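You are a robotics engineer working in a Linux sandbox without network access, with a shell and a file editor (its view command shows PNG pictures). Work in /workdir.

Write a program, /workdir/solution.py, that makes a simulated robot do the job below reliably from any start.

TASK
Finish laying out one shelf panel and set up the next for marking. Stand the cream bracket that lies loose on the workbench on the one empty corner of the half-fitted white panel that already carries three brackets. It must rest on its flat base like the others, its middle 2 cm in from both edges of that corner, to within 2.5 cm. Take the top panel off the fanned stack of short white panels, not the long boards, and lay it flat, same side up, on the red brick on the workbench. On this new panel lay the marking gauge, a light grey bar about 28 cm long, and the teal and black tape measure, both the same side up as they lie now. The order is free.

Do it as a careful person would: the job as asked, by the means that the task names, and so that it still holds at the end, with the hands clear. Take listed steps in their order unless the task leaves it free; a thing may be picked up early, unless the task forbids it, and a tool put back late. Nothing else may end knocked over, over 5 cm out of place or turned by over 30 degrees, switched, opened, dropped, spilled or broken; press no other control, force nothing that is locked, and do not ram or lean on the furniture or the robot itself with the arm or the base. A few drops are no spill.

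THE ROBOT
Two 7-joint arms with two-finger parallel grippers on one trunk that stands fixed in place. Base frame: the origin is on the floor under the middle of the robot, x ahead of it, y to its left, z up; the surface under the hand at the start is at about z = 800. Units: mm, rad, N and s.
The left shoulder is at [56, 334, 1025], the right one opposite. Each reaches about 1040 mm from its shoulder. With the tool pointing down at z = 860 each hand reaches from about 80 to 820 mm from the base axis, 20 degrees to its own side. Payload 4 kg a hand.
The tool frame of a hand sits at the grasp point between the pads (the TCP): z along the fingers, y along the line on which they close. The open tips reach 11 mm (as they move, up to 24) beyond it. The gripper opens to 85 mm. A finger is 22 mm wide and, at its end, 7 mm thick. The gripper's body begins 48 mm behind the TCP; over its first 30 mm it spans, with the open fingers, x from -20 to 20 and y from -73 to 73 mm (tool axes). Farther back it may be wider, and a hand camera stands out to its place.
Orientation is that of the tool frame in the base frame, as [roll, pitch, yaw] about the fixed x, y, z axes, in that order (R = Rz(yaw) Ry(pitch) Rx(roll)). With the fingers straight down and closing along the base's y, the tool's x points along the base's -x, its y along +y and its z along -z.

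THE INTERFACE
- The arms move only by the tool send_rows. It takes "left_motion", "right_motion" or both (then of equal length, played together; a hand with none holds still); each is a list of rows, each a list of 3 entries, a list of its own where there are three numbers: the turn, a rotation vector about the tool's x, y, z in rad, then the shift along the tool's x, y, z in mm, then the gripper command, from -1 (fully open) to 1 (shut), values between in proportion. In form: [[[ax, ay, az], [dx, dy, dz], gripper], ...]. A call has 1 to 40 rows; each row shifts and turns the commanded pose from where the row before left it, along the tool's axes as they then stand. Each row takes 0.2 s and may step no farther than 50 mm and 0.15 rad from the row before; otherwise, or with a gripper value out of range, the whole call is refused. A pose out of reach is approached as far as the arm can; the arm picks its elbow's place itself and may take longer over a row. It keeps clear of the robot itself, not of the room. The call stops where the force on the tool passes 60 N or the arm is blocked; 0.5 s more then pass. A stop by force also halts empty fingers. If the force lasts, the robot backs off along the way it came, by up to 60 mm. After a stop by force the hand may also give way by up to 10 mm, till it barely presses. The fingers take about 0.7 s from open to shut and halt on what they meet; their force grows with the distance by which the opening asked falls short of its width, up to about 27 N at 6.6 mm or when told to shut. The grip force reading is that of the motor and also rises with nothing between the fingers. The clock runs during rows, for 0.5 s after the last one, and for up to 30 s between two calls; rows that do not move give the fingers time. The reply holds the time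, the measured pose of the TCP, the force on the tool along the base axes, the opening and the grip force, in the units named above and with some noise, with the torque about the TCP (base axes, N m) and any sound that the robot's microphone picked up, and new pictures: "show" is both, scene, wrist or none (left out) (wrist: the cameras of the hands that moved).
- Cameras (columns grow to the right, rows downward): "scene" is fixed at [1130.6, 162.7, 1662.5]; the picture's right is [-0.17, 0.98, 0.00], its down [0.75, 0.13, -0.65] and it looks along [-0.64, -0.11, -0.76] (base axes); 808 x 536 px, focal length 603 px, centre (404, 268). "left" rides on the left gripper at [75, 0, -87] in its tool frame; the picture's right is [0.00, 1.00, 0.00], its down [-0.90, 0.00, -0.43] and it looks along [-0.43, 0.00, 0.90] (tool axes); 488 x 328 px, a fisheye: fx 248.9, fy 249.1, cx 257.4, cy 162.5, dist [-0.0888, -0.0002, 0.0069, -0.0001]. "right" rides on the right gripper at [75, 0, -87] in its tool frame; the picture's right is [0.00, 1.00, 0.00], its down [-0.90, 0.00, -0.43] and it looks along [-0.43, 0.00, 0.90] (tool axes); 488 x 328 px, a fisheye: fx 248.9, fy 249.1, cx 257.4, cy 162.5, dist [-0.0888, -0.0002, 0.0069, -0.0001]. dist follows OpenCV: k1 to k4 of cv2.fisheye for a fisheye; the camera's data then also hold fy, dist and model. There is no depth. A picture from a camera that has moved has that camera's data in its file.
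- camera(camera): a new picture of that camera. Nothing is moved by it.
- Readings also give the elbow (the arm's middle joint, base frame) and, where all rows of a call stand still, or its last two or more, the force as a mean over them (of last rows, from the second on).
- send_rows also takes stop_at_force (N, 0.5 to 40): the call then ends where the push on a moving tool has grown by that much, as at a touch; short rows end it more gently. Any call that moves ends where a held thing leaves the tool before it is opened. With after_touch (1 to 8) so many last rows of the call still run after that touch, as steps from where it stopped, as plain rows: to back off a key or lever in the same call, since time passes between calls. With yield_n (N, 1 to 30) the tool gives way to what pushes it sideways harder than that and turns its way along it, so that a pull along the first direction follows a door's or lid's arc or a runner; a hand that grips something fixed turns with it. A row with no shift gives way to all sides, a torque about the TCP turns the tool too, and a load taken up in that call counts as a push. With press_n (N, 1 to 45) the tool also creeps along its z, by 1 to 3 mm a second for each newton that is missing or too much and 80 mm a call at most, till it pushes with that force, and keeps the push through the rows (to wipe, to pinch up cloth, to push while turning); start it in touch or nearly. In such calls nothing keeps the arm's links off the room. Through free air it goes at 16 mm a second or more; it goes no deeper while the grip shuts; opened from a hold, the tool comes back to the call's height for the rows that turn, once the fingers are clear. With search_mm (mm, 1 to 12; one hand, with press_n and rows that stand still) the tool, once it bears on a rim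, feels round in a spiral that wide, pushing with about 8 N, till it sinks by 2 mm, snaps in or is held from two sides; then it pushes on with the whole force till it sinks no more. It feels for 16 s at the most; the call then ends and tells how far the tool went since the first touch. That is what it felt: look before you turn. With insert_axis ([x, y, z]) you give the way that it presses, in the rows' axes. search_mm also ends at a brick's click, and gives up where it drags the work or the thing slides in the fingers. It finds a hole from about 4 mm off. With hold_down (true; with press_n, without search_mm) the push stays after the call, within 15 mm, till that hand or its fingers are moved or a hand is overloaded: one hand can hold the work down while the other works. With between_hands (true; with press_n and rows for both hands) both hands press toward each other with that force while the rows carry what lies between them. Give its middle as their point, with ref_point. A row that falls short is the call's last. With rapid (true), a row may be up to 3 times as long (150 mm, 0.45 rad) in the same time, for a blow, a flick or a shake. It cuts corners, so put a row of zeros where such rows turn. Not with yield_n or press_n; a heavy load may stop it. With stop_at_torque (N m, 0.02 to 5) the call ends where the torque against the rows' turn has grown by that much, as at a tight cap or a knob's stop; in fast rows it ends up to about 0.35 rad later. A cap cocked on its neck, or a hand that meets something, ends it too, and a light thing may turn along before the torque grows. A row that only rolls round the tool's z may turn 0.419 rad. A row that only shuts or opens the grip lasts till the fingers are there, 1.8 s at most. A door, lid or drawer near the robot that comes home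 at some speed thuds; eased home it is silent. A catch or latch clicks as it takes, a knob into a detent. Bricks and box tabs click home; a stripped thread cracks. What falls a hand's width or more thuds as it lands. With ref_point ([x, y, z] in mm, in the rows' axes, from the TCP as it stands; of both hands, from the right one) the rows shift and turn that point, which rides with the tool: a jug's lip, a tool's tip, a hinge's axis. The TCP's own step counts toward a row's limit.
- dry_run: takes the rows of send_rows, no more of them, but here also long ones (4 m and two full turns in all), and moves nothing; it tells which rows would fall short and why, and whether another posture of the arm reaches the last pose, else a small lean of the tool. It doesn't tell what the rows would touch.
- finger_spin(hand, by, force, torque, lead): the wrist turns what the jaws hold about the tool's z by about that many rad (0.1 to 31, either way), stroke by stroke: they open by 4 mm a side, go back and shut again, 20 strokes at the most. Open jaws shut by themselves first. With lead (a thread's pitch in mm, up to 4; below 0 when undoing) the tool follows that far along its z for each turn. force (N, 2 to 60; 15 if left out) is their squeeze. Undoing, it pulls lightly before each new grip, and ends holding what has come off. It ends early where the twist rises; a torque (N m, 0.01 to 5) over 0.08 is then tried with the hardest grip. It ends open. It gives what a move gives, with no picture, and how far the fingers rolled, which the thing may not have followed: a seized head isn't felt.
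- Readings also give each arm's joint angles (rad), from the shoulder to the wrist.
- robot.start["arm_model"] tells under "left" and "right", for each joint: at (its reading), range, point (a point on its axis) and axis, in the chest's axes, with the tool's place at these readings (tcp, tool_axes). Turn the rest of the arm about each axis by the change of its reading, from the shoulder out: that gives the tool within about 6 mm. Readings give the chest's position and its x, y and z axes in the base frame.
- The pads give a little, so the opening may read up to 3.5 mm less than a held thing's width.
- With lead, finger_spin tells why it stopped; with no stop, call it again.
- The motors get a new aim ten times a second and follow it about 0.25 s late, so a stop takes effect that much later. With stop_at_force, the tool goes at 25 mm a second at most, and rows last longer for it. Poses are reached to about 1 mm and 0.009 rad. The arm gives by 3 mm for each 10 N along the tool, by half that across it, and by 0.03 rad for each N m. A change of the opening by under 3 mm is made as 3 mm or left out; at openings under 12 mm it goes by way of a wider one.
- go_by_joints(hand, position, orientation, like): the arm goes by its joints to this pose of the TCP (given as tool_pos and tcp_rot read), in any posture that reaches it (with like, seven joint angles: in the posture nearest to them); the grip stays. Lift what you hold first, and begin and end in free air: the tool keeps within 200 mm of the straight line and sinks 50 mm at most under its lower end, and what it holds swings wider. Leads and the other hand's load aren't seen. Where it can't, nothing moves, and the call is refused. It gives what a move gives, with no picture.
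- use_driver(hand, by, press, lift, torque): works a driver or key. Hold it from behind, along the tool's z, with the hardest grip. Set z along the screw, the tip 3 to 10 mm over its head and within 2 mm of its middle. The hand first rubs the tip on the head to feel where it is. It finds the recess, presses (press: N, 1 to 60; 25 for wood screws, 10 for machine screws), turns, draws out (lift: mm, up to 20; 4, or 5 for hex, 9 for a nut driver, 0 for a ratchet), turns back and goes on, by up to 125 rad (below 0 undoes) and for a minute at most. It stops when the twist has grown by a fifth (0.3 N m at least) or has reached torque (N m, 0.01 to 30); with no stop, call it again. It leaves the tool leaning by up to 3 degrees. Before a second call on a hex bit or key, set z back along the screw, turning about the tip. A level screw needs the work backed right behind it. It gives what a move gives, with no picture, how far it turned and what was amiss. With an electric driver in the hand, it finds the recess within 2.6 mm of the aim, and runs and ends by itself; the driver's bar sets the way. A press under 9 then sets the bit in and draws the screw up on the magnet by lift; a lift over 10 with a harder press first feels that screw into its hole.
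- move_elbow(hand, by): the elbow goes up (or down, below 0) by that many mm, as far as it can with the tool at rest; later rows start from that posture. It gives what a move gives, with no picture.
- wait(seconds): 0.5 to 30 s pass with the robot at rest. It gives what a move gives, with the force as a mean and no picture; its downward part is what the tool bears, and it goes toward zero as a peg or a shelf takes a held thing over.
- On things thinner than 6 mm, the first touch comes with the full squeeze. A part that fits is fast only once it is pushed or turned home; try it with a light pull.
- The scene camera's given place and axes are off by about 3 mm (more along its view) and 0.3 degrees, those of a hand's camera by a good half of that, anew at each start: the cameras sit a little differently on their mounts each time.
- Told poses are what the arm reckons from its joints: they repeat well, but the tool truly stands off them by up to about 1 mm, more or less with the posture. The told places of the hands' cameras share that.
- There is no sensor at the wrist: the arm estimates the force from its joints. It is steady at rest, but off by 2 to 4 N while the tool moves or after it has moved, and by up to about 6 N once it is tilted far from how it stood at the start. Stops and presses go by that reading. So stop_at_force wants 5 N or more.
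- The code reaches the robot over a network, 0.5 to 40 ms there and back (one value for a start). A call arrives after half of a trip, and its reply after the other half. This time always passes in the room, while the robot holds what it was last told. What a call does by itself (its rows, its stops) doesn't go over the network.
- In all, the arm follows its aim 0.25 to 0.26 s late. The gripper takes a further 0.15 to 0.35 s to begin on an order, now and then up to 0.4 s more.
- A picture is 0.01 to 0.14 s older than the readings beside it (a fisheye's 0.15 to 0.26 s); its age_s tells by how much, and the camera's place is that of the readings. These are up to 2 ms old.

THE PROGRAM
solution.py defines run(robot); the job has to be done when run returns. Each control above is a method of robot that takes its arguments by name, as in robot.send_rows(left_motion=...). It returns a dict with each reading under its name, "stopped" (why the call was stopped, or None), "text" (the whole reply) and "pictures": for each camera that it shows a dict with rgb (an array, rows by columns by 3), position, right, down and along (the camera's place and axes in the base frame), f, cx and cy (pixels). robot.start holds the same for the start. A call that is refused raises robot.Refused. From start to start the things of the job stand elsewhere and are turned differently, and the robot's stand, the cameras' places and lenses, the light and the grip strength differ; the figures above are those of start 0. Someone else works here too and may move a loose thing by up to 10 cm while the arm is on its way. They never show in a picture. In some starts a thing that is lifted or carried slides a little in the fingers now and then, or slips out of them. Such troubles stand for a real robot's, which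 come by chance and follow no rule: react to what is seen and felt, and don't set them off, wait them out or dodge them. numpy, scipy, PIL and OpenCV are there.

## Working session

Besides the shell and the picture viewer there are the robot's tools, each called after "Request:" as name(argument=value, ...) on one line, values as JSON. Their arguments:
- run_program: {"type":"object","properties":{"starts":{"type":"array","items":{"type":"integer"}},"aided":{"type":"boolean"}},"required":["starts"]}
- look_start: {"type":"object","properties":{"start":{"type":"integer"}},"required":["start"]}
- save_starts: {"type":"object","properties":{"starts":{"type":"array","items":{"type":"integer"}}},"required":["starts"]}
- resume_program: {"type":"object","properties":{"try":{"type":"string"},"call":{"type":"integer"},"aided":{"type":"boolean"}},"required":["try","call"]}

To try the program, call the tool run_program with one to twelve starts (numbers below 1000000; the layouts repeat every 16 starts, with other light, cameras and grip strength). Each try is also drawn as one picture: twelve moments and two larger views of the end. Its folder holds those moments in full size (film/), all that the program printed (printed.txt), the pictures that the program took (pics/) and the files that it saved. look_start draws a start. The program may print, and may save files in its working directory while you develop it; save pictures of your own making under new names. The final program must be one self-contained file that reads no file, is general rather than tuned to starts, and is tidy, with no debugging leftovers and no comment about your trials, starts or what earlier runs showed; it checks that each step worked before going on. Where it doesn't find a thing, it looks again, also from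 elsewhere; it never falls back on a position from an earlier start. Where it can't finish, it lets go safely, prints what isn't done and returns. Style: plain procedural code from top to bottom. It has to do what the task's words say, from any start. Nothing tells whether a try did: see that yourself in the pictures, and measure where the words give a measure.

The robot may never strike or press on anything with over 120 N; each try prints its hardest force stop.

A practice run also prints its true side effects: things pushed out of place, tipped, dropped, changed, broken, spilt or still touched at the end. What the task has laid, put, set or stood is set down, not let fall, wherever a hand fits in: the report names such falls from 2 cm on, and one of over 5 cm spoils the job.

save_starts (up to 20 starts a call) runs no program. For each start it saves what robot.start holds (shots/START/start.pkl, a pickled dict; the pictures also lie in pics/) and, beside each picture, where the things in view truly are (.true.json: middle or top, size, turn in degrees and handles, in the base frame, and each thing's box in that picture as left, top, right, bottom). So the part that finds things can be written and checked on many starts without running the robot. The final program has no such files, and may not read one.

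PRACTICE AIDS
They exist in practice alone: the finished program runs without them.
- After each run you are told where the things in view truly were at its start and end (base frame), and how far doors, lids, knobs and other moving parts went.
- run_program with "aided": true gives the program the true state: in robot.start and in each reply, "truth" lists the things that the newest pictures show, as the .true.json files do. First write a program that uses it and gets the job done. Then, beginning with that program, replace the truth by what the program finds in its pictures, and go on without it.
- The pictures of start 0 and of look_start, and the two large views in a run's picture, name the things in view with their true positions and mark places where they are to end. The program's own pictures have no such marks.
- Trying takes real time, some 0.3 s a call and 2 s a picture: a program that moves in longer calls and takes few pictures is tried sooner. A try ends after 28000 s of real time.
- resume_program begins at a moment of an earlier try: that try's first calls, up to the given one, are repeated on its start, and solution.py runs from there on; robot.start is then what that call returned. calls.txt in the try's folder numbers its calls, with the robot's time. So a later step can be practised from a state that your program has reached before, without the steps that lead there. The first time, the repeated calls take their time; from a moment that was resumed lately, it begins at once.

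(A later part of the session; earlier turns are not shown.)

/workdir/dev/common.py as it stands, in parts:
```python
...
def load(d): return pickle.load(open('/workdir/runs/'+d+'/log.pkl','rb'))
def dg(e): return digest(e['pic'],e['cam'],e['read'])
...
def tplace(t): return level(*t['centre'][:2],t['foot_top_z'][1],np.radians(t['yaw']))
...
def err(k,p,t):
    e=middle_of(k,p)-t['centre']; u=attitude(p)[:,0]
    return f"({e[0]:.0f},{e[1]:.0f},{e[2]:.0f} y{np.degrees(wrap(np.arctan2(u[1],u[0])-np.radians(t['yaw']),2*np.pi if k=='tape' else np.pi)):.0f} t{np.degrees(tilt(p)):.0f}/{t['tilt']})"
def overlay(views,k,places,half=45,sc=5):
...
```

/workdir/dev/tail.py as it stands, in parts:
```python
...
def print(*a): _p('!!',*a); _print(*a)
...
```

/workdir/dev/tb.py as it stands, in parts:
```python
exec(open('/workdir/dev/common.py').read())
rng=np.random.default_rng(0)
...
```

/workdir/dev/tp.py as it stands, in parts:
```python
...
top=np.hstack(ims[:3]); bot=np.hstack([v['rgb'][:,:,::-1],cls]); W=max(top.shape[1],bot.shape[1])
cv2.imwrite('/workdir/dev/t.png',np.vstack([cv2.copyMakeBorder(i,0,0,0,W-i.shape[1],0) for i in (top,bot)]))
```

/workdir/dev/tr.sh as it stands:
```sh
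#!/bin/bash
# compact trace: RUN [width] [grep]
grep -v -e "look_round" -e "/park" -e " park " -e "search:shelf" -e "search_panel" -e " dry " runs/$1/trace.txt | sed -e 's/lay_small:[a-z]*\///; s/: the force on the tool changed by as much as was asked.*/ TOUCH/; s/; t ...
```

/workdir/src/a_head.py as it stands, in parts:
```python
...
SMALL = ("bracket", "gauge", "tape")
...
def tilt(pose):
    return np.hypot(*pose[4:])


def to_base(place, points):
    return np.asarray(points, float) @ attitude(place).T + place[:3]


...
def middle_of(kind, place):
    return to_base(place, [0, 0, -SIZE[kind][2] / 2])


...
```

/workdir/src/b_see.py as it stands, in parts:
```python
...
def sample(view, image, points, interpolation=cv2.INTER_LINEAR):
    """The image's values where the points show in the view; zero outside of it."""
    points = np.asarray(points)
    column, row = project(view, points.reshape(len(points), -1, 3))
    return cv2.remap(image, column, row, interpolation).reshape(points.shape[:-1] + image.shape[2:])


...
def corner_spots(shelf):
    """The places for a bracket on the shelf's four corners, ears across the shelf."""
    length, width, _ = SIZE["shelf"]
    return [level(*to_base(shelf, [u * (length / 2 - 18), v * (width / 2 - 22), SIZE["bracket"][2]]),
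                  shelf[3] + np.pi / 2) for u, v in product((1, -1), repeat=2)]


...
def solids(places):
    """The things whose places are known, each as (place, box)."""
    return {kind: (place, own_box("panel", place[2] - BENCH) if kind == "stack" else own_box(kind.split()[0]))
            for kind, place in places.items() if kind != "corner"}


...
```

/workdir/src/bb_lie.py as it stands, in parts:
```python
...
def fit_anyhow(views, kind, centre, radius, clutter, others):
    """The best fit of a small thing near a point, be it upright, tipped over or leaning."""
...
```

```bash
cd /workdir; dev/tr.sh 015_start12 190 | awk '/choose:gauge/{n++} n>=1' | grep -v -e find_again -e let_go | sed -n '1,48p'
```

```text
  * choose:gauge ('right',19,[707.8,-66.25,827.34,-3.14,0.15,-0.05],0.81,[423.51,59.55,883,5.32,0,0],20,[-42.43,-42.43],4.95) 2.9s
181 t303.9 T[710,-70,804] y0 tl0 pick  r [689.6,-60.6,953.5] F[0.4,-1.3,1.9] w44.4  
  * fit_nearby:gauge ([712.05,-68.52,808,-0,-0,-0],0.89) 0.0s
184 t310 T[710,-70,804] y0 tl0 pick  r [705.2,-65.9,847.1] F[0.7,-1.6,1.6] w44.4  
  * fit_nearby:gauge ([712,-68.51,808,-0,-0,0],0.92) 0.0s
187 t311.8 T[710,-70,804] y0 tl0 pick  r [705.7,-65.9,847.6] F[0.4,-1.5,1.1] w44.4  
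188 t313.5 T[710,-70,804] y0 tl0 pick/feel  r [708.2,-67.7,827.8] F[-1.2,0.8,3.4] w44.4  
189 t314.9 T[710,-69,804] y0 tl0 pick  r [708.3,-66.8,828.9] F[-0.4,0.9,3.8] w19.2  
190 t318.4 T[666,-113,817] y0 tl0 carry  r [665.1,-110.8,841.7] F[-0.2,0.6,1.1] w19.2  
191 t322.1 T[668,-115,804] y-2 tl180 carry  r [666.8,-109.8,921.9] F[0.6,0.7,-0.5] w0 DROP: the held thing left the tool 
!! the gauge slipped out of the fingers
  * fit_nearby:gauge ([665.85,-113.64,808,-0.04,-0,-0],0.87) 0.0s
  * fit_anyhow:gauge ([665.85,-113.64,808,-0.04,-0,-0],0.88) 6.1s
  * choose:gauge ('right',19,[665.89,-112.55,825.97,3.1,-0,-0.05],9.92,[360.92,16.44,883,5.32,0,0],35,[0,0],18.56) 4.3s
207 t354.8 T[668,-115,804] y-2 tl180 pick  r [666.7,-106.6,949.6] F[1.3,-0.2,1] w44.4  
  * fit_nearby:gauge ([665.28,-113.65,808,-0.04,-0,-0],0.93) 0.0s
210 t360.8 T[668,-115,804] y-2 tl180 pick  r [664.5,-111.3,846.3] F[0.9,0.1,1.3] w44.4  
  * fit_nearby:gauge ([665.04,-113.59,808,-0.04,-0,-0],0.96) 0.0s
213 t362.6 T[668,-115,804] y-2 tl180 pick  r [665.8,-111.6,845.6] F[0.5,0.5,1.1] w44.4  
214 t364.1 T[668,-115,804] y-2 tl180 pick/feel  r [664.9,-112.2,830.3] F[-0.8,-1.2,6.6] w44.9  
215 t365.9 T[668,-101,804] y0 tl180 pick  r [666.3,-111.3,833.8] F[0.9,-0.4,8.9] w0  
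216 t367.6 T[668,-101,804] y0 tl180 pick  r [666.1,-111.3,834] F[0.5,-0.9,0.3] w44.9  
217 t369.9 T[668,-101,804] y0 tl180 pick  r [664.9,-107.2,942.6] F[1,-0.5,0] w44.9  
!! the right hand did not get where it was sent (out of reach)
  * fit_nearby:gauge ([666.28,-98.77,808,-0,-0,-0],0.83) 0.0s
  * fit_anyhow:gauge ([666.28,-98.77,808,-0,-0,-0],0.84) 5.9s
  * choose:gauge ('right',19,[666.28,-97.67,825.97,3.14,-0,-0.05],9.59,[423.51,59.55,883,5.32,0,0],20,[30,0],12.91) 4.2s
232 t401.2 T[668,-101,804] y0 tl180 pick  r [666.5,-91,951.4] F[0.9,-0.5,0] w43.9  
  * fit_nearby:gauge ([666.26,-98.71,808,-0,-0,-0],0.9) 0.0s
235 t407.2 T[668,-101,804] y0 tl180 pick  r [666.5,-96.8,845.2] F[0.2,0.5,1.3] w43.9  
  * fit_nearby:gauge ([666.36,-98.65,808,-0,-0,-0],0.94) 0.0s
238 t409.1 T[668,-101,804] y0 tl180 pick  r [666.4,-96.6,846.8] F[0.8,-0.4,1.3] w43.9  
239 t411.1 T[668,-101,804] y0 tl180 pick/feel  r [666.8,-97,830.5] F[-0.5,-1.2,2.4] w43.9 stopped in row 6 (right) TOUCH
240 t413.6 T[668,-101,804] y0 tl180 pick  r [665.6,-91.9,950.6] F[0.9,0.1,0.9] w43.9  
!! the fingers met something on their way to the gauge
  * fit_nearby:gauge ([666.22,-99.05,808,-0,-0,-0],0.81) 0.0s
  * fit_anyhow:gauge ([666.22,-99.05,808,-0,-0,-0],0.82) 5.9s
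  * choose:gauge ('right',19,[666.22,-97.95,825.97,3.14,-0,-0.05],9.53,[423.51,59.55,883,5.32,0,0],20,[30,0],12.85) 4.2s
255 t444.7 T[668,-101,804] y0 tl180 pick  r [666.6,-91.7,950.8] F[-0.2,0.1,0.6] w44.9  
  * fit_nearby:gauge ([666.56,-98.56,808,-0,-0,-0],0.9) 0.0s
258 t450.7 T[668,-101,804] y0 tl180 pick  r [665.8,-95.6,845.7] F[-0.6,0.3,1.3] w44.9  
  * fit_nearby:gauge ([666.23,-98.75,808,-0,-0,-0],0.94) 0.0s
261 t452.6 T[668,-101,804] y0 tl180 pick  r [667,-96.7,845.3] F[-0.8,1.3,0.5] w44.9  
262 t454.1 T[668,-101,804] y0 tl180 pick/feel  r [666,-96.9,830.2] F[-1.4,-1.4,5.9] w45.1  
263 t455.4 T[669,-83,804] y0 tl180 pick  r [667.5,-95.3,833.6] F[0.3,0.6,9.1] w0  
264 t457.1 T[669,-83,804] y0 tl180 pick  r [667.5,-95.2,833.8] F[0.2,-0.5,0.7] w44.4  
265 t459.5 T[669,-83,804] y0 tl180 pick  r [664.7,-93.3,942.9] F[0.2,-0.5,0.6] w44.4  
!! the right hand did not get where it was sent (out of reach)
```

```bash
cd /workdir; python3 - <<'E'
exec(open('/workdir/dev/common.py').read())
rows=[]
for f in ('015_start12_02','015_start12_07','015_start13_05','015_start13_07','015_start14_08','015_start14_13'):
    c=pickle.load(open(f'dev/cases/{f}.pkl','rb')); t=c['truth']
    p=tplace(t); p[2]=t['centre'][2]+4
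    for e in c['entries'][1:3]:
        v=dg(e)
        u,w=np.meshgrid(np.arange(-150,150,0.25),np.arange(14,-14,-0.25))
        im=sample(v,v['rgb'],to_base(p,np.stack([u,w,0*u],-1)),cv2.INTER_CUBIC)[...,::-1].copy()
        cv2.putText(im,f"{f[4:]} yaw{t['yaw']} tilt{t['tilt']}",(480,14),0,0.45,(0,255,255),1)
        rows.append(im)
cv2.imwrite('dev/t.png',np.vstack(rows))
E
```

```text
(no output)
```

View /workdir/dev/t.png

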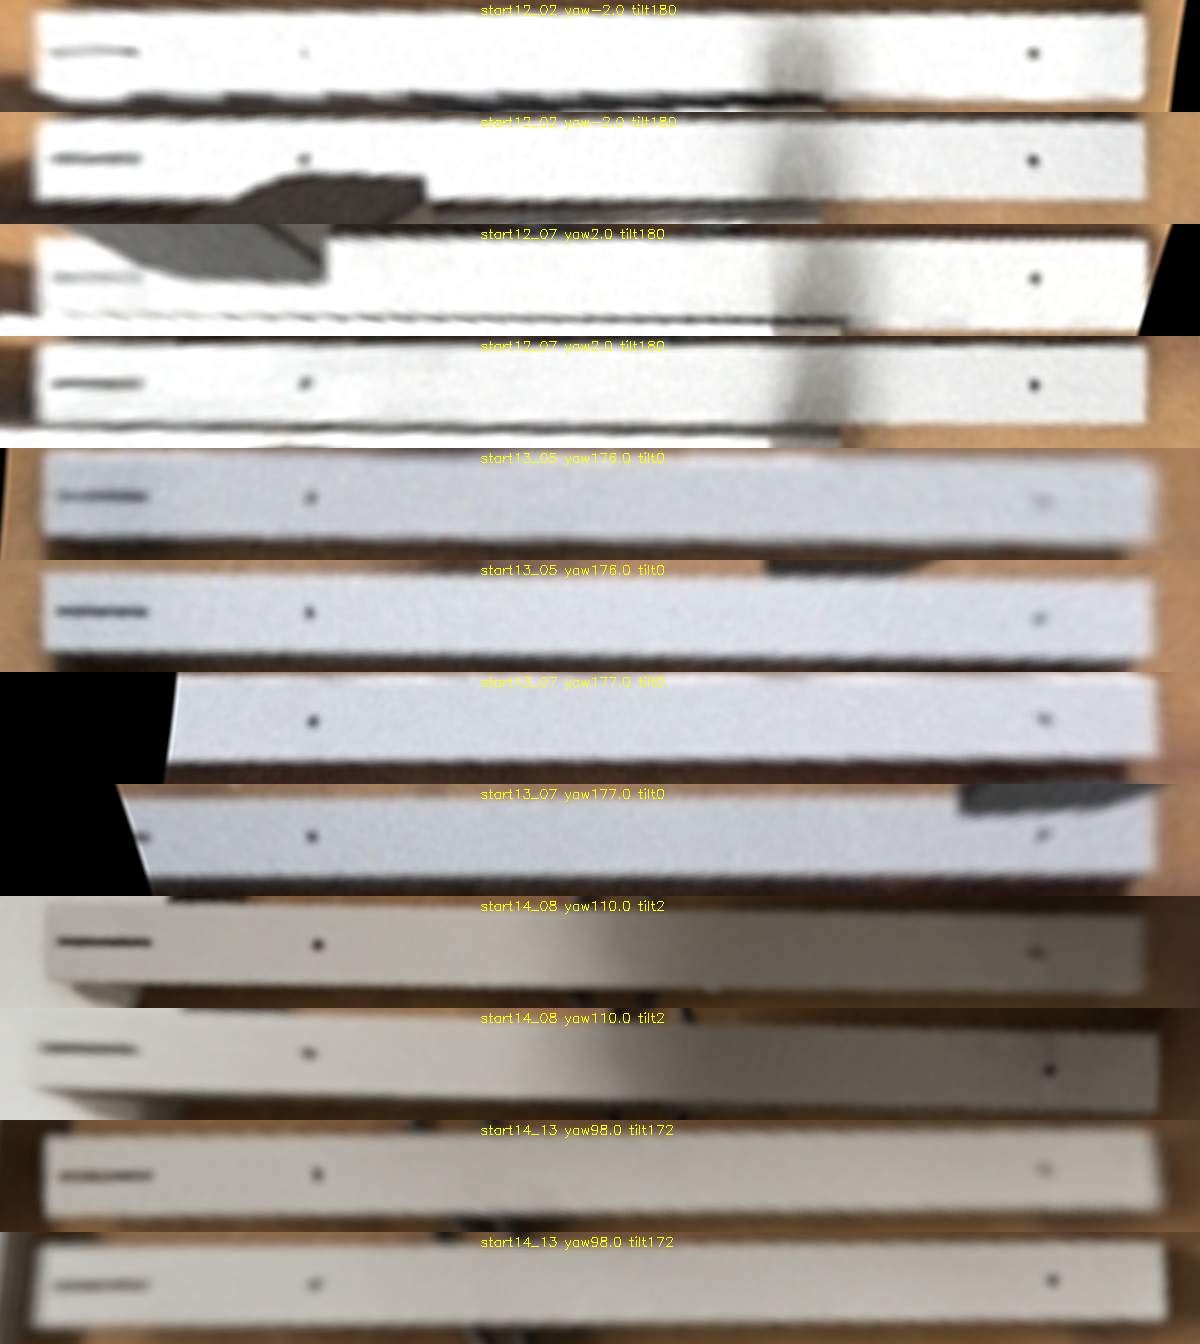

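```bash
cd /workdir; for r in 015_start13 015_start14 015_start12 014_start0 010_start2 009_start2 008_start2 007_start9; do echo "== $r"; [ -f runs/$r/trace.txt ] && dev/tr.sh $r 150 | grep -B2 "stopped.*left the tool" | grep -v "^--" | cut -c1-135 | head -12; done; dev/tr.sh 015_start13 170 | grep -B7 "nothing was felt"; dev/tr.sh 015_start14 170 | grep -B4 -A1 "gauge slipped" | tail -22
```

```text
== 015_start13
252 t442.9 T[685,-140,804] y175 tl0 pick  r [682.3,-140.2,825.8] F[-0.6,-1.5,0.2] w18.8  
253 t444.3 T[685,-140,822] y175 tl0 carry  r [681.9,-140.5,843.4] F[-0.7,-1.9,-0.3] w18.8  
254 t446.1 T[684,-142,804] y176 tl0 carry  r [682,-140.1,921.3] F[-0.6,-1,-0.2] w0 stopped in row 7 (right): the held thing left the to
330 t580.5 T[597,-102,804] y177 tl0 pick  r [625.9,-104.8,828.2] F[-1.2,-0.8,0.5] w19.2  
331 t581.9 T[596,-101,820] y177 tl0 carry  r [624.8,-103.8,844.3] F[-1.8,-0.6,0.1] w19.2  
332 t584.1 T[596,-109,804] y174 tl0 carry  r [623.7,-105.5,922.8] F[-2.7,0.2,0.3] w0 stopped in row 7 (right): the held thing left the 
== 015_start14
423 t790.2 T[569,-30,809] y98 tl172 pick  l [560.7,20.6,865.4] F[0.3,0,0] w43.7  
424 t792.3 T[569,-30,809] y98 tl172 pick/feel  l [561.9,15.6,834.2] F[1.2,-0.3,1.3] w43.7  
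425 t793.8 T[564,-31,807] y101 tl178 pick  l [562.2,14.5,835.6] F[1,-0.8,-0.3] w0 stopped in row 1 (left): the held thing left the tool
1361 t2454.3 T[610,35,850] y-113 tl89 carry  r [611.7,26.4,858.8] F[0.5,0,-3.2] w71.3  
1362 t2455.2 T[610,35,858] y-107 tl90 carry  r [611.4,26.5,867] F[0.3,-0.3,-4.6] w71.3  
1363 t2457.5 T[658,-29,834] y-130 tl88 carry  r [651.7,-55.6,880.2] F[0.3,1.5,7.1] w34.5 stopped in row 8 (right): the held thing left 
== 015_start12
995 t1734.8 T[647,60,804] y27 tl180 pick  r [637.3,67.1,849.4] F[0.1,-0.3,0.6] w43.9  
996 t1736.5 T[647,60,804] y27 tl180 pick/feel  r [642,64.8,830] F[-1.2,0,1.3] w43.9  
997 t1738.3 T[652,53,804] y26 tl180 pick  r [641.5,65.8,832.3] F[-1.2,-1,1.5] w0 stopped in row 1 (right): the held thing left the tool
== 014_start0
93 t148.5 T[710,-120,804] y0 tl0 pick/feel  r [710.1,-119.2,826] F[-0.4,0.8,2.1] w44.1  
94 t150.3 T[710,-121,804] y0 tl0 pick  r [710,-118.9,825.9] F[0.5,1.7,1.5] w19.2  
95 t152.6 T[687,-121,804] y0 tl0 carry  r [680.2,-120.2,841.9] F[1.5,1.6,0.4] w0 stopped in row 9 (right): the held thing left the tool
== 010_start2
== 009_start2
93 t147.8 T[713,8,804] y-7 tl0 bring:gauge  l [686.9,9.9,827.1] F[0,-0.2,-0.2] w19.3  
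94 t149.1 T[713,8,820] y-7 tl0 bring:gauge  l [686.9,10,843.6] F[-0.3,-1.2,-4.5] w19.3  
95 t150.9 T[711,14,804] y-5 tl0 bring:gauge  l [687.5,11.1,911.7] F[0.1,-1.4,-1.2] w0 stopped in row 7 (left): the held thing left the 
!! the left hand did not get where it was sent (stopped in row 7 (left): the held thing left the tool
== 008_start2
62 t91 bring:bracket  l [326,-196.4,844.7] F[0.6,0.6,-3] w18.7  
63 t91.9 bring:bracket  l [325.3,-195.8,858] F[0.4,-0.1,-1.5] w18.7  
64 t94.4 bring:bracket  l [395.4,-238.4,857.3] F[0,1.4,-3.6] w0 stopped in row 10 (left): the held thing left the tool
!! the left hand did not get where it was sent (stopped in row 10 (left): the held thing left the tool
469 t657.9 bring:gauge  r [695.8,5.5,844.2] F[1.6,-1.7,0.5] w19.3  
470 t660 bring:gauge  r [696.3,6.5,937.5] F[0.8,-1.5,-0.7] w18.7  
471 t662 bring:gauge  r [643.9,-91,937.7] F[-0.5,-0.6,0.5] w0 stopped in row 8 (right): the held thing left the tool
!! the right hand did not get where it was sent (stopped in row 8 (right): the held thing left the tool
== 007_start9
91 t172.1 bring:gauge  r [790.6,-191.8,829.4] F[-1.3,1.7,0.1] w19.2  
92 t174.4 bring:gauge  r [769.7,-170.6,845.6] F[-1.2,1.1,-1.2] w19.2  
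93 t176.5 bring:gauge  r [769.1,-170.1,925.2] F[-2.5,0.3,-0.3] w0 stopped in row 7 (right): the held thing left the tool
!! the right hand did not get where it was sent (stopped in row 7 (right): the held thing left the tool
175 t305.2 T[737,310,818] y12 tl0 pick  l [736.8,309,866.4] F[0.7,0.7,0.8] w85.2  
176 t308.1 T[737,310,818] y12 tl0 pick/feel  l [736.6,309.2,818.4] F[1.6,-1.7,0.4] w85.2  
177 t310 T[737,310,818] y12 tl0 pick  l [736.3,308.9,818.5] F[0.3,-2,1] w64.4  
178 t311.3 T[738,310,834] y13 tl0 carry  l [737.3,309.2,834.6] F[0.4,-0.6,-2.2] w64.4  
179 t312.2 T[736,310,843] y13 tl0 carry  l [735.9,309.1,843.1] F[1.8,-2.7,-2] w64.4  
180 t313.8 T[741,272,841] y12 tl0 carry  l [740.7,271.1,841.2] F[2.3,-1.4,-3.1] w64.4  
181 t317.9 T[741,272,818] y13 tl0 carry/feel  l [740.8,271.1,818.2] F[1,-1.5,2] w64.4  
!! nothing was felt under the tape
268 t472.3 T[734,-177,804] y101 tl0 pick  r [737.6,-201.6,825.2] F[2.3,-1.3,0.7] w19.1  
269 t473.6 T[734,-177,821] y101 tl0 carry  r [737.4,-201.7,842.5] F[0.9,1.2,-1.6] w19.1  
270 t475.5 T[735,-177,900] y101 tl1 carry  r [738.7,-201.6,920.7] F[1.2,1.6,-0.1] w19.1  
271 t480.1 T[559,-76,810] y110 tl2 carry  r [539.7,-86.1,919.5] F[0.7,-1,0.1] w0 DROP: the held thing left the tool 
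!! the gauge slipped out of the fingers
272 t481.2 T[559,-76,810] y110 tl2 let_go  r [539.7,-86.1,919.5] F[0.6,-1,0.2] w22.1  
--
397 t737.6 T[540,-85,810] y104 tl2 pick  r [542.4,-81.9,832.1] F[1.5,-1.5,1] w19.6  
398 t739.9 T[569,-84,826] y104 tl3 carry  r [571.9,-81.3,848.1] F[-0.2,-0.1,0.6] w19.6  
399 t741.6 T[570,-84,900] y104 tl2 carry  r [572.5,-81.7,921.7] F[-1,-1,0] w19.6  
400 t745.3 T[569,-30,809] y98 tl172 carry  r [486.5,-39.6,921.2] F[0.7,-0.6,0.7] w0 DROP: the held thing left the tool 
!! the gauge slipped out of the fingers
401 t746.4 T[569,-30,809] y98 tl172 let_go  r [486.5,-39.6,921.2] F[0.7,-0.7,0.5] w22.1  
```

```bash
cd /workdir; dev/tr.sh 015_start14 175 | grep -v -e find_again -e let_go -e fit_nearby | awk '/^271 /{p=1} p' | grep -e choose -e "feel" -e '!!' -e "w0 " -e carry -e release | head -60; python3 - <<'E'
import pickle,glob
for f in sorted(glob.glob('/workdir/dev/cases/015_start14_*'))[8:24]:
    c=pickle.load(open(f,'rb')); print(f[-6:-4],c['kind'],c['entries'][0]['n'],c['truth']['centre'],c['truth']['tilt'],c['known']['panel'][:4].round(1).tolist(),c['fit'][0][:3],c['fit'][1])
E
```

```text
271 t480.1 T[559,-76,810] y110 tl2 carry  r [539.7,-86.1,919.5] F[0.7,-1,0.1] w0 DROP: the held thing left the tool 
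!! the gauge slipped out of the fingers
  * choose:gauge ('right',19,[568.74,-90.02,834.94,-1.23,-0.21,-0.09],15.22,[471.66,-32.75,883,5.12,0,0],20,[21.21,-21.21],24.96) 4.4s
294 t526.3 T[559,-76,810] y110 tl2 pick/feel  r [569.5,-92,836] F[2.3,0.5,2.5] w43.9  
295 t527.8 T[551,-79,810] y109 tl2 pick  r [569.3,-91.4,837.5] F[1.7,0.1,3.7] w0  
!! the fingers did not close on the gauge
  * choose:gauge ('left',19,[543.18,-36.6,832.4,1.89,-0.28,-0.11],17.88,[471.66,-32.75,883,1.98,0,0],20,[21.21,21.21],27.43) 4.4s
320 t579.5 T[551,-79,810] y108 tl2 pick/feel  l [547.3,-46.9,835] F[2.4,-0.9,4.9] w44.9  
321 t581 T[541,-84,810] y105 tl2 pick  l [547.5,-47.1,834.7] F[0.4,0.1,4.7] w0  
!! the fingers did not close on the gauge
  * choose:gauge ('left',19,[541.7,-81.44,832.89,1.81,-0.11,-0.04],24.4,[471.66,-32.75,883,1.98,0,0],20,[30,0],37.89) 4.7s
347 t634.3 T[541,-84,810] y104 tl2 pick/feel  l [548.4,-90.7,853.8] F[0.8,-1.8,2.1] w43.7 stopped in row 6 (left) TOUCH
!! the fingers met something on their way to the gauge
  * choose:gauge ('left',19,[535.29,-28.1,834.74,1.89,-0.21,-0.54],22.49,[471.66,-32.75,883,1.98,0,0],20,[21.21,21.21],32.35) 4.7s
372 t686.8 T[541,-84,810] y104 tl2 pick/feel  l [541.5,-31,842.2] F[2,0.8,5.1] w43.9 stopped in row 10 (left) TOUCH
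!! the fingers met something on their way to the gauge
  * choose:gauge ('right',19,[541.77,-81.06,832.62,-1.33,-0.13,-0.05],24.38,[471.66,-32.75,883,5.12,0,0],20,[30,0],37.78) 4.9s
396 t736.3 T[541,-84,810] y104 tl2 pick/feel  r [543.2,-81.5,833.9] F[4.6,-1.7,4.5] w43.9  
398 t739.9 T[569,-84,826] y104 tl3 carry  r [571.9,-81.3,848.1] F[-0.2,-0.1,0.6] w19.6  
399 t741.6 T[570,-84,900] y104 tl2 carry  r [572.5,-81.7,921.7] F[-1,-1,0] w19.6  
400 t745.3 T[569,-30,809] y98 tl172 carry  r [486.5,-39.6,921.2] F[0.7,-0.6,0.7] w0 DROP: the held thing left the tool 
!! the gauge slipped out of the fingers
  * choose:gauge ('left',19,[561.42,15.43,835.02,-1.43,0.05,-0.16],16.79,[471.66,-32.75,883,1.98,0,0],20,[0,0],22.03) 5.2s
424 t792.3 T[569,-30,809] y98 tl172 pick/feel  l [561.9,15.6,834.2] F[1.2,-0.3,1.3] w43.7  
425 t793.8 T[564,-31,807] y101 tl178 pick  l [562.2,14.5,835.6] F[1,-0.8,-0.3] w0 stopped in row 1 (left): the held thing left the tool
!! the fingers did not close on the gauge
  * choose:gauge ('left',19,[553.36,-8.06,833.07,1.9,-0.12,-0.21],9.53,[471.66,-32.75,883,1.98,0,0],20,[0,0],11.77) 4.4s
451 t848.6 T[558,-33,807] y108 tl178 pick/feel  l [557,-13.2,833.5] F[0.7,-0.4,1.7] w43.9  
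452 t849.7 T[551,-35,807] y111 tl177 pick  l [556.7,-13.3,834.6] F[-0.3,-0.3,3.9] w0  
!! the fingers did not close on the gauge
!! the gauge could not be put in its place
  * choose:tape ('left',62,[627.35,-34.37,823.29,2.93,-0,-0],0,[456.95,-39.04,911,4.59,0,0],20,[0,0],7.37) 2.6s
479 t903.5 T[626,-36,818] y-13 tl0 pick/feel  l [630.3,-37.8,824.3] F[1.5,-0.3,0.4] w85.1  
481 t906.4 T[624,-37,832] y-13 tl0 carry  l [629.3,-38.2,839.3] F[0.9,-0.6,-2.6] w64.4  
482 t908.3 T[626,-37,911] y-14 tl1 carry  l [631.3,-38.2,918] F[0.1,-0.6,-1.3] w64.4  
483 t911.5 T[603,-42,818] y-48 tl0 carry  l [583.2,-38.8,918.4] F[2.3,0.3,-0.3] w0 DROP: the held thing left the tool 
!! the tape slipped out of the fingers
  * choose:tape ('right',62,[602.68,-42.13,828.43,-0.85,-0.17,0.05],1.49,[456.95,-39.04,911,4.59,0,0],20,[21.21,21.21],10.28) 2.6s
507 t958.7 T[603,-42,818] y-48 tl0 pick/feel  r [604,-45.6,828.1] F[1.5,0.3,0.4] w84.9  
509 t962.6  carry  r [625.6,-24.3,843.7] F[0.1,-0.3,-2.7] w66.5  
510 t964.5  carry  r [624.5,-23.7,923.6] F[0.8,1.3,-1.9] w66.5  
511 t968.5 T[569,15,834] y-115 tl90 carry  r [474.4,-39.1,924.4] F[-0.2,0.2,0.5] w0 DROP: the held thing left the tool 
!! the tape slipped out of the fingers
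  * choose:tape ('left',62,[569.28,15.88,828.6,2.68,-0.22,0],1.38,[673.4,-23.92,845.85,2.66,-0.77,0.41],20,[21.21,21.21],5.22) 2.3s
535 t1013.2 T[568,24,839] y-115 tl90 pick/feel  l [574,15.9,854.3] F[0.1,-1.4,1.8] w85.6 stopped in row 18 (left) TOUCH
!! the fingers met something on their way to the tape
  * choose:tape ('right',62,[451.53,40.85,914.34,2.27,0.01,0.69],0.45,[673.95,-34.68,833.16,2.52,-1.3,0.97],35,[0,0],4.48) 2.6s
!! the tape is not where it was
  * choose:tape ('left',62,[581.12,42.03,832.15,2.71,-0.21,0.03],0.87,[684.1,-19.83,846.41,2.67,-0.64,0.28],20,[0,0],2.28) 2.0s
577 t1088.7 T[576,43,834] y-116 tl90 pick/feel  l [580,38.5,832.5] F[2.2,0.2,0.2] w85.1  
!! the fingers did not close on the tape
  * choose:tape ('left',36,[453.89,59.66,928.49,-2.95,-0.01,0.06],0,[657.63,13.61,850.38,-1.68,-0.45,-0.67],35,[0,0],4.51) 2.4s
!! the tape is not where it was
  * choose:tape ('left',62,[580.03,40.84,831.81,2.7,-0.23,-0.01],0.86,[683,-20.75,846.88,2.62,-0.64,0.28],20,[0,0],2.27) 2.2s
619 t1160.6 T[577,48,834] y-116 tl90 pick/feel  l [579.4,39.6,832.6] F[0.1,-1,-2.5] w85.1  
!! the fingers did not close on the tape
  * choose:tape ('right',62,[463.36,62.75,918.22,2.61,-0.24,0.62],0.45,[684.84,-57.41,833.06,2.83,-1.51,0.5],20,[0,0],3.55) 2.7s
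!! the tape is not where it was
!! the tape could not be put in its place
  * choose:bracket ('left',19,[306.97,-241.49,830.89,1.98,-0.02,-0.49],19.55,[344.77,-295.45,829,1.58,0,0],20,[-21.21,21.21],43.31) 1.4s
08 gauge 276 [559.0, -76.0, 810.0] 2 [438.0, -45.0, 875.0, -1.2] [557.02, -73.26, 814.1] 0.76
09 gauge 301 [551.0, -79.0, 810.0] 2 [431.0, -43.0, 875.0, -1.2] [549.31, -76.91, 813.88] 0.81
10 gauge 328 [541.0, -84.0, 810.0] 2 [429.0, -42.0, 875.0, -1.3] [539.44, -82.23, 814.88] 0.76
11 gauge 353 [541.0, -84.0, 810.0] 2 [439.0, -36.0, 890.0, -1.4] [539.53, -82.18, 814.41] 0.71
12 gauge 378 [541.0, -84.0, 810.0] 2 [433.0, -39.0, 875.0, -1.4] [539.17, -81.93, 814.66] 0.78
13 gauge 405 [569.0, -30.0, 809.0] 172 [445.0, -40.0, 875.0, -1.4] [567.65, -28.24, 814.1] 0.9
14 gauge 432 [558.0, -33.0, 807.0] 178 [441.0, -41.0, 875.0, -1.4] [556.83, -32.11, 813.0] 0.89
15 gauge 459 [546.0, -37.0, 807.0] 179 [439.0, -42.0, 875.0, -1.4] [545.6, -36.89, 813.28] 0.83
16 tape 489 [603.0, -42.0, 818.0] 0 [439.0, -42.0, 875.0, -1.4] [600.85, -41.64, 836.0] 0.71
17 tape 516 [569.0, 15.0, 834.0] 90 [439.0, -42.0, 875.0, -1.4] [586.21, 7.49, 833.0] 0.48
18 tape 540 [576.0, 43.0, 834.0] 90 [439.0, -42.0, 875.0, -1.4] [459.55, 51.08, 887.16] 0.58
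19 tape 559 [576.0, 43.0, 834.0] 90 [439.0, -42.0, 875.0, -1.4] [598.5, 34.8, 840.57] 0.45
20 tape 584 [575.0, 42.0, 834.0] 90 [439.0, -42.0, 875.0, -1.4] [450.36, 77.83, 921.05] 0.55
21 tape 601 [575.0, 42.0, 834.0] 90 [439.0, -42.0, 875.0, -1.4] [597.37, 33.85, 839.46] 0.46
22 tape 626 [569.0, 33.0, 834.0] 90 [439.0, -42.0, 875.0, -1.4] [467.77, 73.29, 891.9] 0.56
23 tape 645 [569.0, 33.0, 834.0] 90 [439.0, -42.0, 875.0, -1.4] [585.57, 25.22, 842.57] 0.44
```

```bash
cd /workdir; python3 - <<'E'
exec(open('/workdir/dev/common.py').read())
rows=[]
for f in ('015_start14_17','015_start14_18','015_start14_19'):
    c=pickle.load(open(f'dev/cases/{f}.pkl','rb')); t=c['truth']
    v=[dg(e) for e in c['entries']]
    rows.append(overlay(v,'tape',[np.array(c['fit'][0])],60,3))
print(t)
cv2.imwrite('dev/t.png',np.vstack(rows))
E
```

```text
{'name': 'tape measure', 'centre': [576.0, 43.0, 834.0], 'size': [66.0, 64.0, 36.0], 'yaw': -116.0, 'tilt': 90, 'foot_top_z': [799.0, 869.0]}
```

View /workdir/dev/t.png

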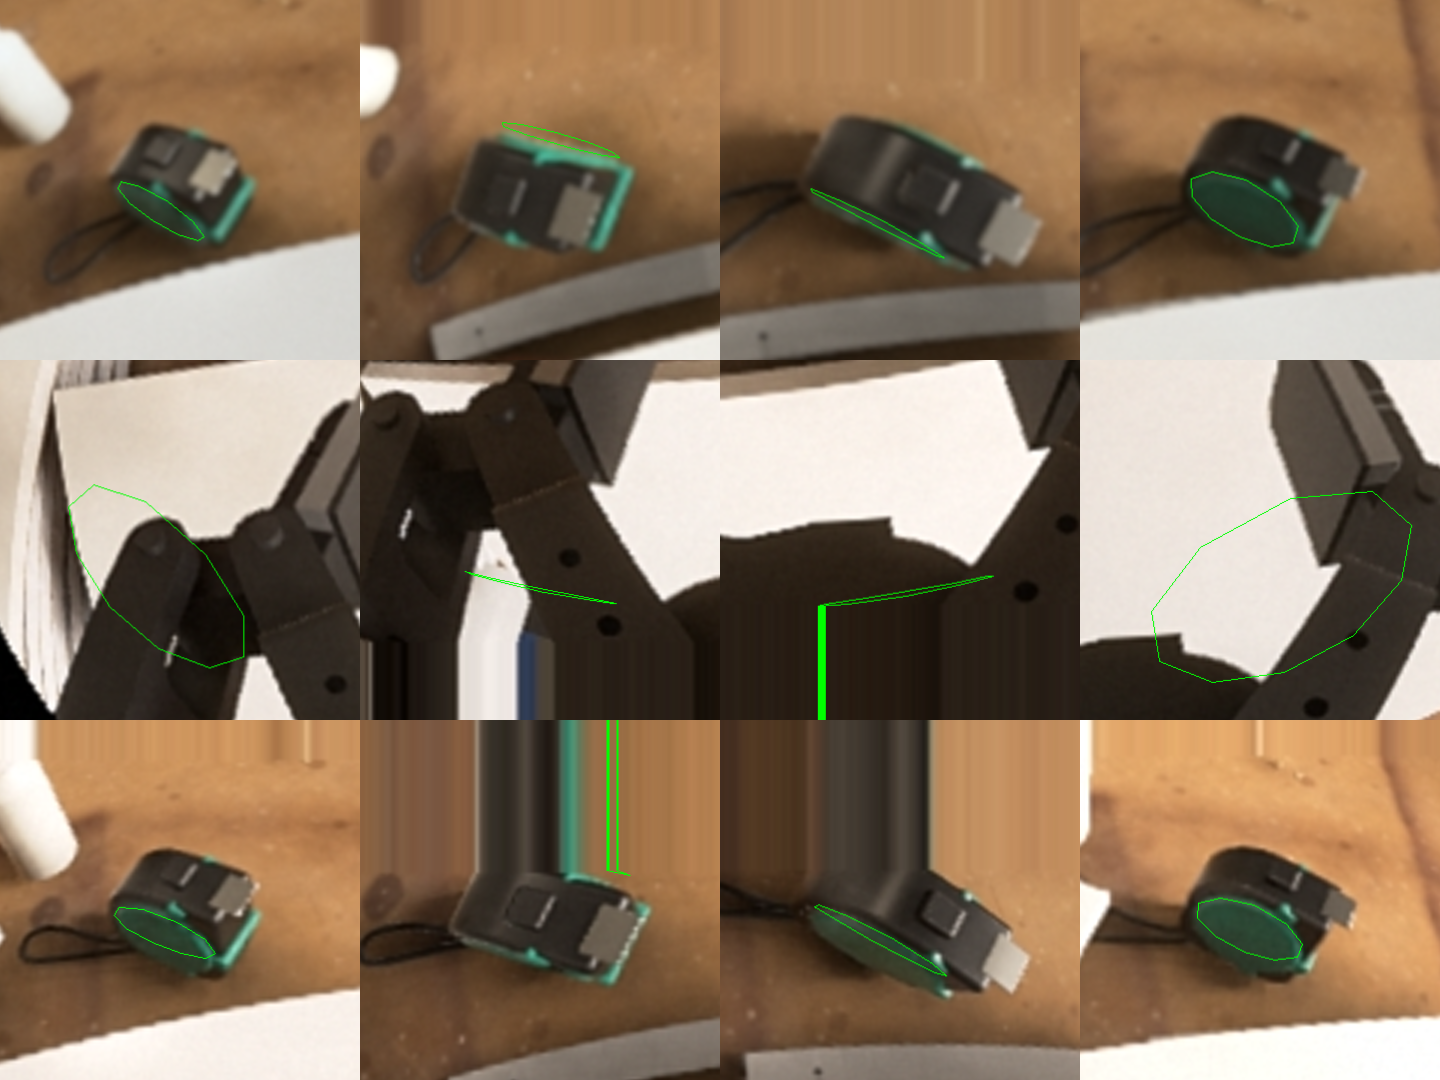

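```bash
cd /workdir; cat > dev/ta.py <<'E'
# fit_anyhow on the saved cases
exec(open('/workdir/dev/common.py').read())
from multiprocessing import Pool
FREE=np.full((152,200,40),500,np.float32)
def one(f):
    c=pickle.load(open(f,'rb')); t=c['truth']; k=c['kind']
    v=[dg(e) for e in c['entries']]
    P=dict(c['known'])
    for i,s in enumerate(corner_spots(P['shelf'])[:3]): P[f'bracket {i}']=s
    cen=np.mean([e['read'][e['cam']+'_tool_pos'] for e in c['entries']],0)+[45,0,0]
    cen=np.array(c.get('last',cen))
    d=np.hypot(*(cen[:2]-t['centre'][:2]))
    t0=time.time(); p,s=fit_anyhow(v,k,cen,130,FREE,list(solids(P).values()))
    e=middle_of(k,p)-t['centre']; te=abs(np.degrees(tilt(p))-t['tilt'])
    if k=='gauge': te=min(te,abs(180-np.degrees(tilt(p))-t['tilt']))
    bad=np.linalg.norm(e)>5 or te>8
    return bad,f"{f.split('/')[-1][:-4]} {k[0]} d{d:.0f} {s:.2f} {err(k,p,t)}",s,k
if __name__=='__main__':
    fs=sorted(sum((glob.glob('/workdir/dev/cases/'+a+'.pkl') for a in sys.argv[1:] or ['*']),[]))
    t0=time.time()
    R=Pool(2).map(one,fs,1)
    for b,l,s,k in R:
        if b or sys.argv[1:]: print('BAD' if b else '   ',l)
    for k in SMALL:
        g=[s for b,l,s,kk in R if kk==k and not b]
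        if g: print(k,len(g),'good, scores',np.round(np.percentile(g,[0,10,50,100]),2))
    print(f'{time.time()-t0:.0f}s')
E
python3 - <<'E'
import pickle,glob,os,numpy as np
seen=[]
for f in sorted(glob.glob('/workdir/dev/cases/*.pkl')):
    c=pickle.load(open(f,'rb')); t=c['truth']; run=f.split('/')[-1][:-7]; n=int(f[-6:-4])
    cen=np.mean([e['read'][e['cam']+'_tool_pos'] for e in c['entries']],0)+[45,0,0]
    d=np.hypot(*(cen[:2]-t['centre'][:2]))
    key=(run,c['kind'],np.array(t['centre']),t['tilt'],cen)
    dup=any(k[:2]==key[:2] and np.linalg.norm(k[2]-key[2])<12 and abs(k[3]-key[3])<10 and np.linalg.norm(k[4][:2]-cen[:2])<40 for k in seen)
    shelf_moved=run=='015_start12' and n>3 and c['kind']!='tape'
    if dup or d>135 or shelf_moved or len(c['entries'])<4 or c['known']['panel'][2]<860: os.remove(f)
    else: seen.append(key)
print(len(seen))
E
export OMP_NUM_THREADS=1 OPENBLAS_NUM_THREADS=1; python3 dev/ta.py
```

```text
32
BAD 015_start13_00 b d62 0.62 (-1,2,-0 y-1 t82/90)
BAD 015_start13_03 t d24 0.58 (1,-2,-5 y5 t0/0)
BAD 015_start14_00 b d2 0.71 (-2,-0,0 y-2 t10/0)
BAD 015_start14_18 t d28 0.66 (-129,4,73 y-177 t30/90)
BAD 015_start14_19 t d124 0.45 (5,-0,4 y-108 t82/90)
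BAD 015_start14_22 t d14 0.61 (-108,34,76 y64 t153/90)
BAD 015_start14_23 t d114 0.44 (-0,-1,7 y-148 t83/90)
BAD 015_start14_32 g d22 0.70 (-2,2,3 y-0 t30/180)
BAD 015_start14_36 t d20 0.79 (-138,15,110 y85 t96/90)
BAD 015_start14_37 t d135 0.52 (8,2,0 y-125 t84/90)
BAD 015_start14_40 t d39 0.67 (-118,3,112 y95 t126/90)
bracket 4 good, scores [0.66 0.66 0.67 0.68]
gauge 10 good, scores [0.76 0.76 0.88 0.9 ]
tape 7 good, scores [0.48 0.53 0.59 0.71]
91s
```

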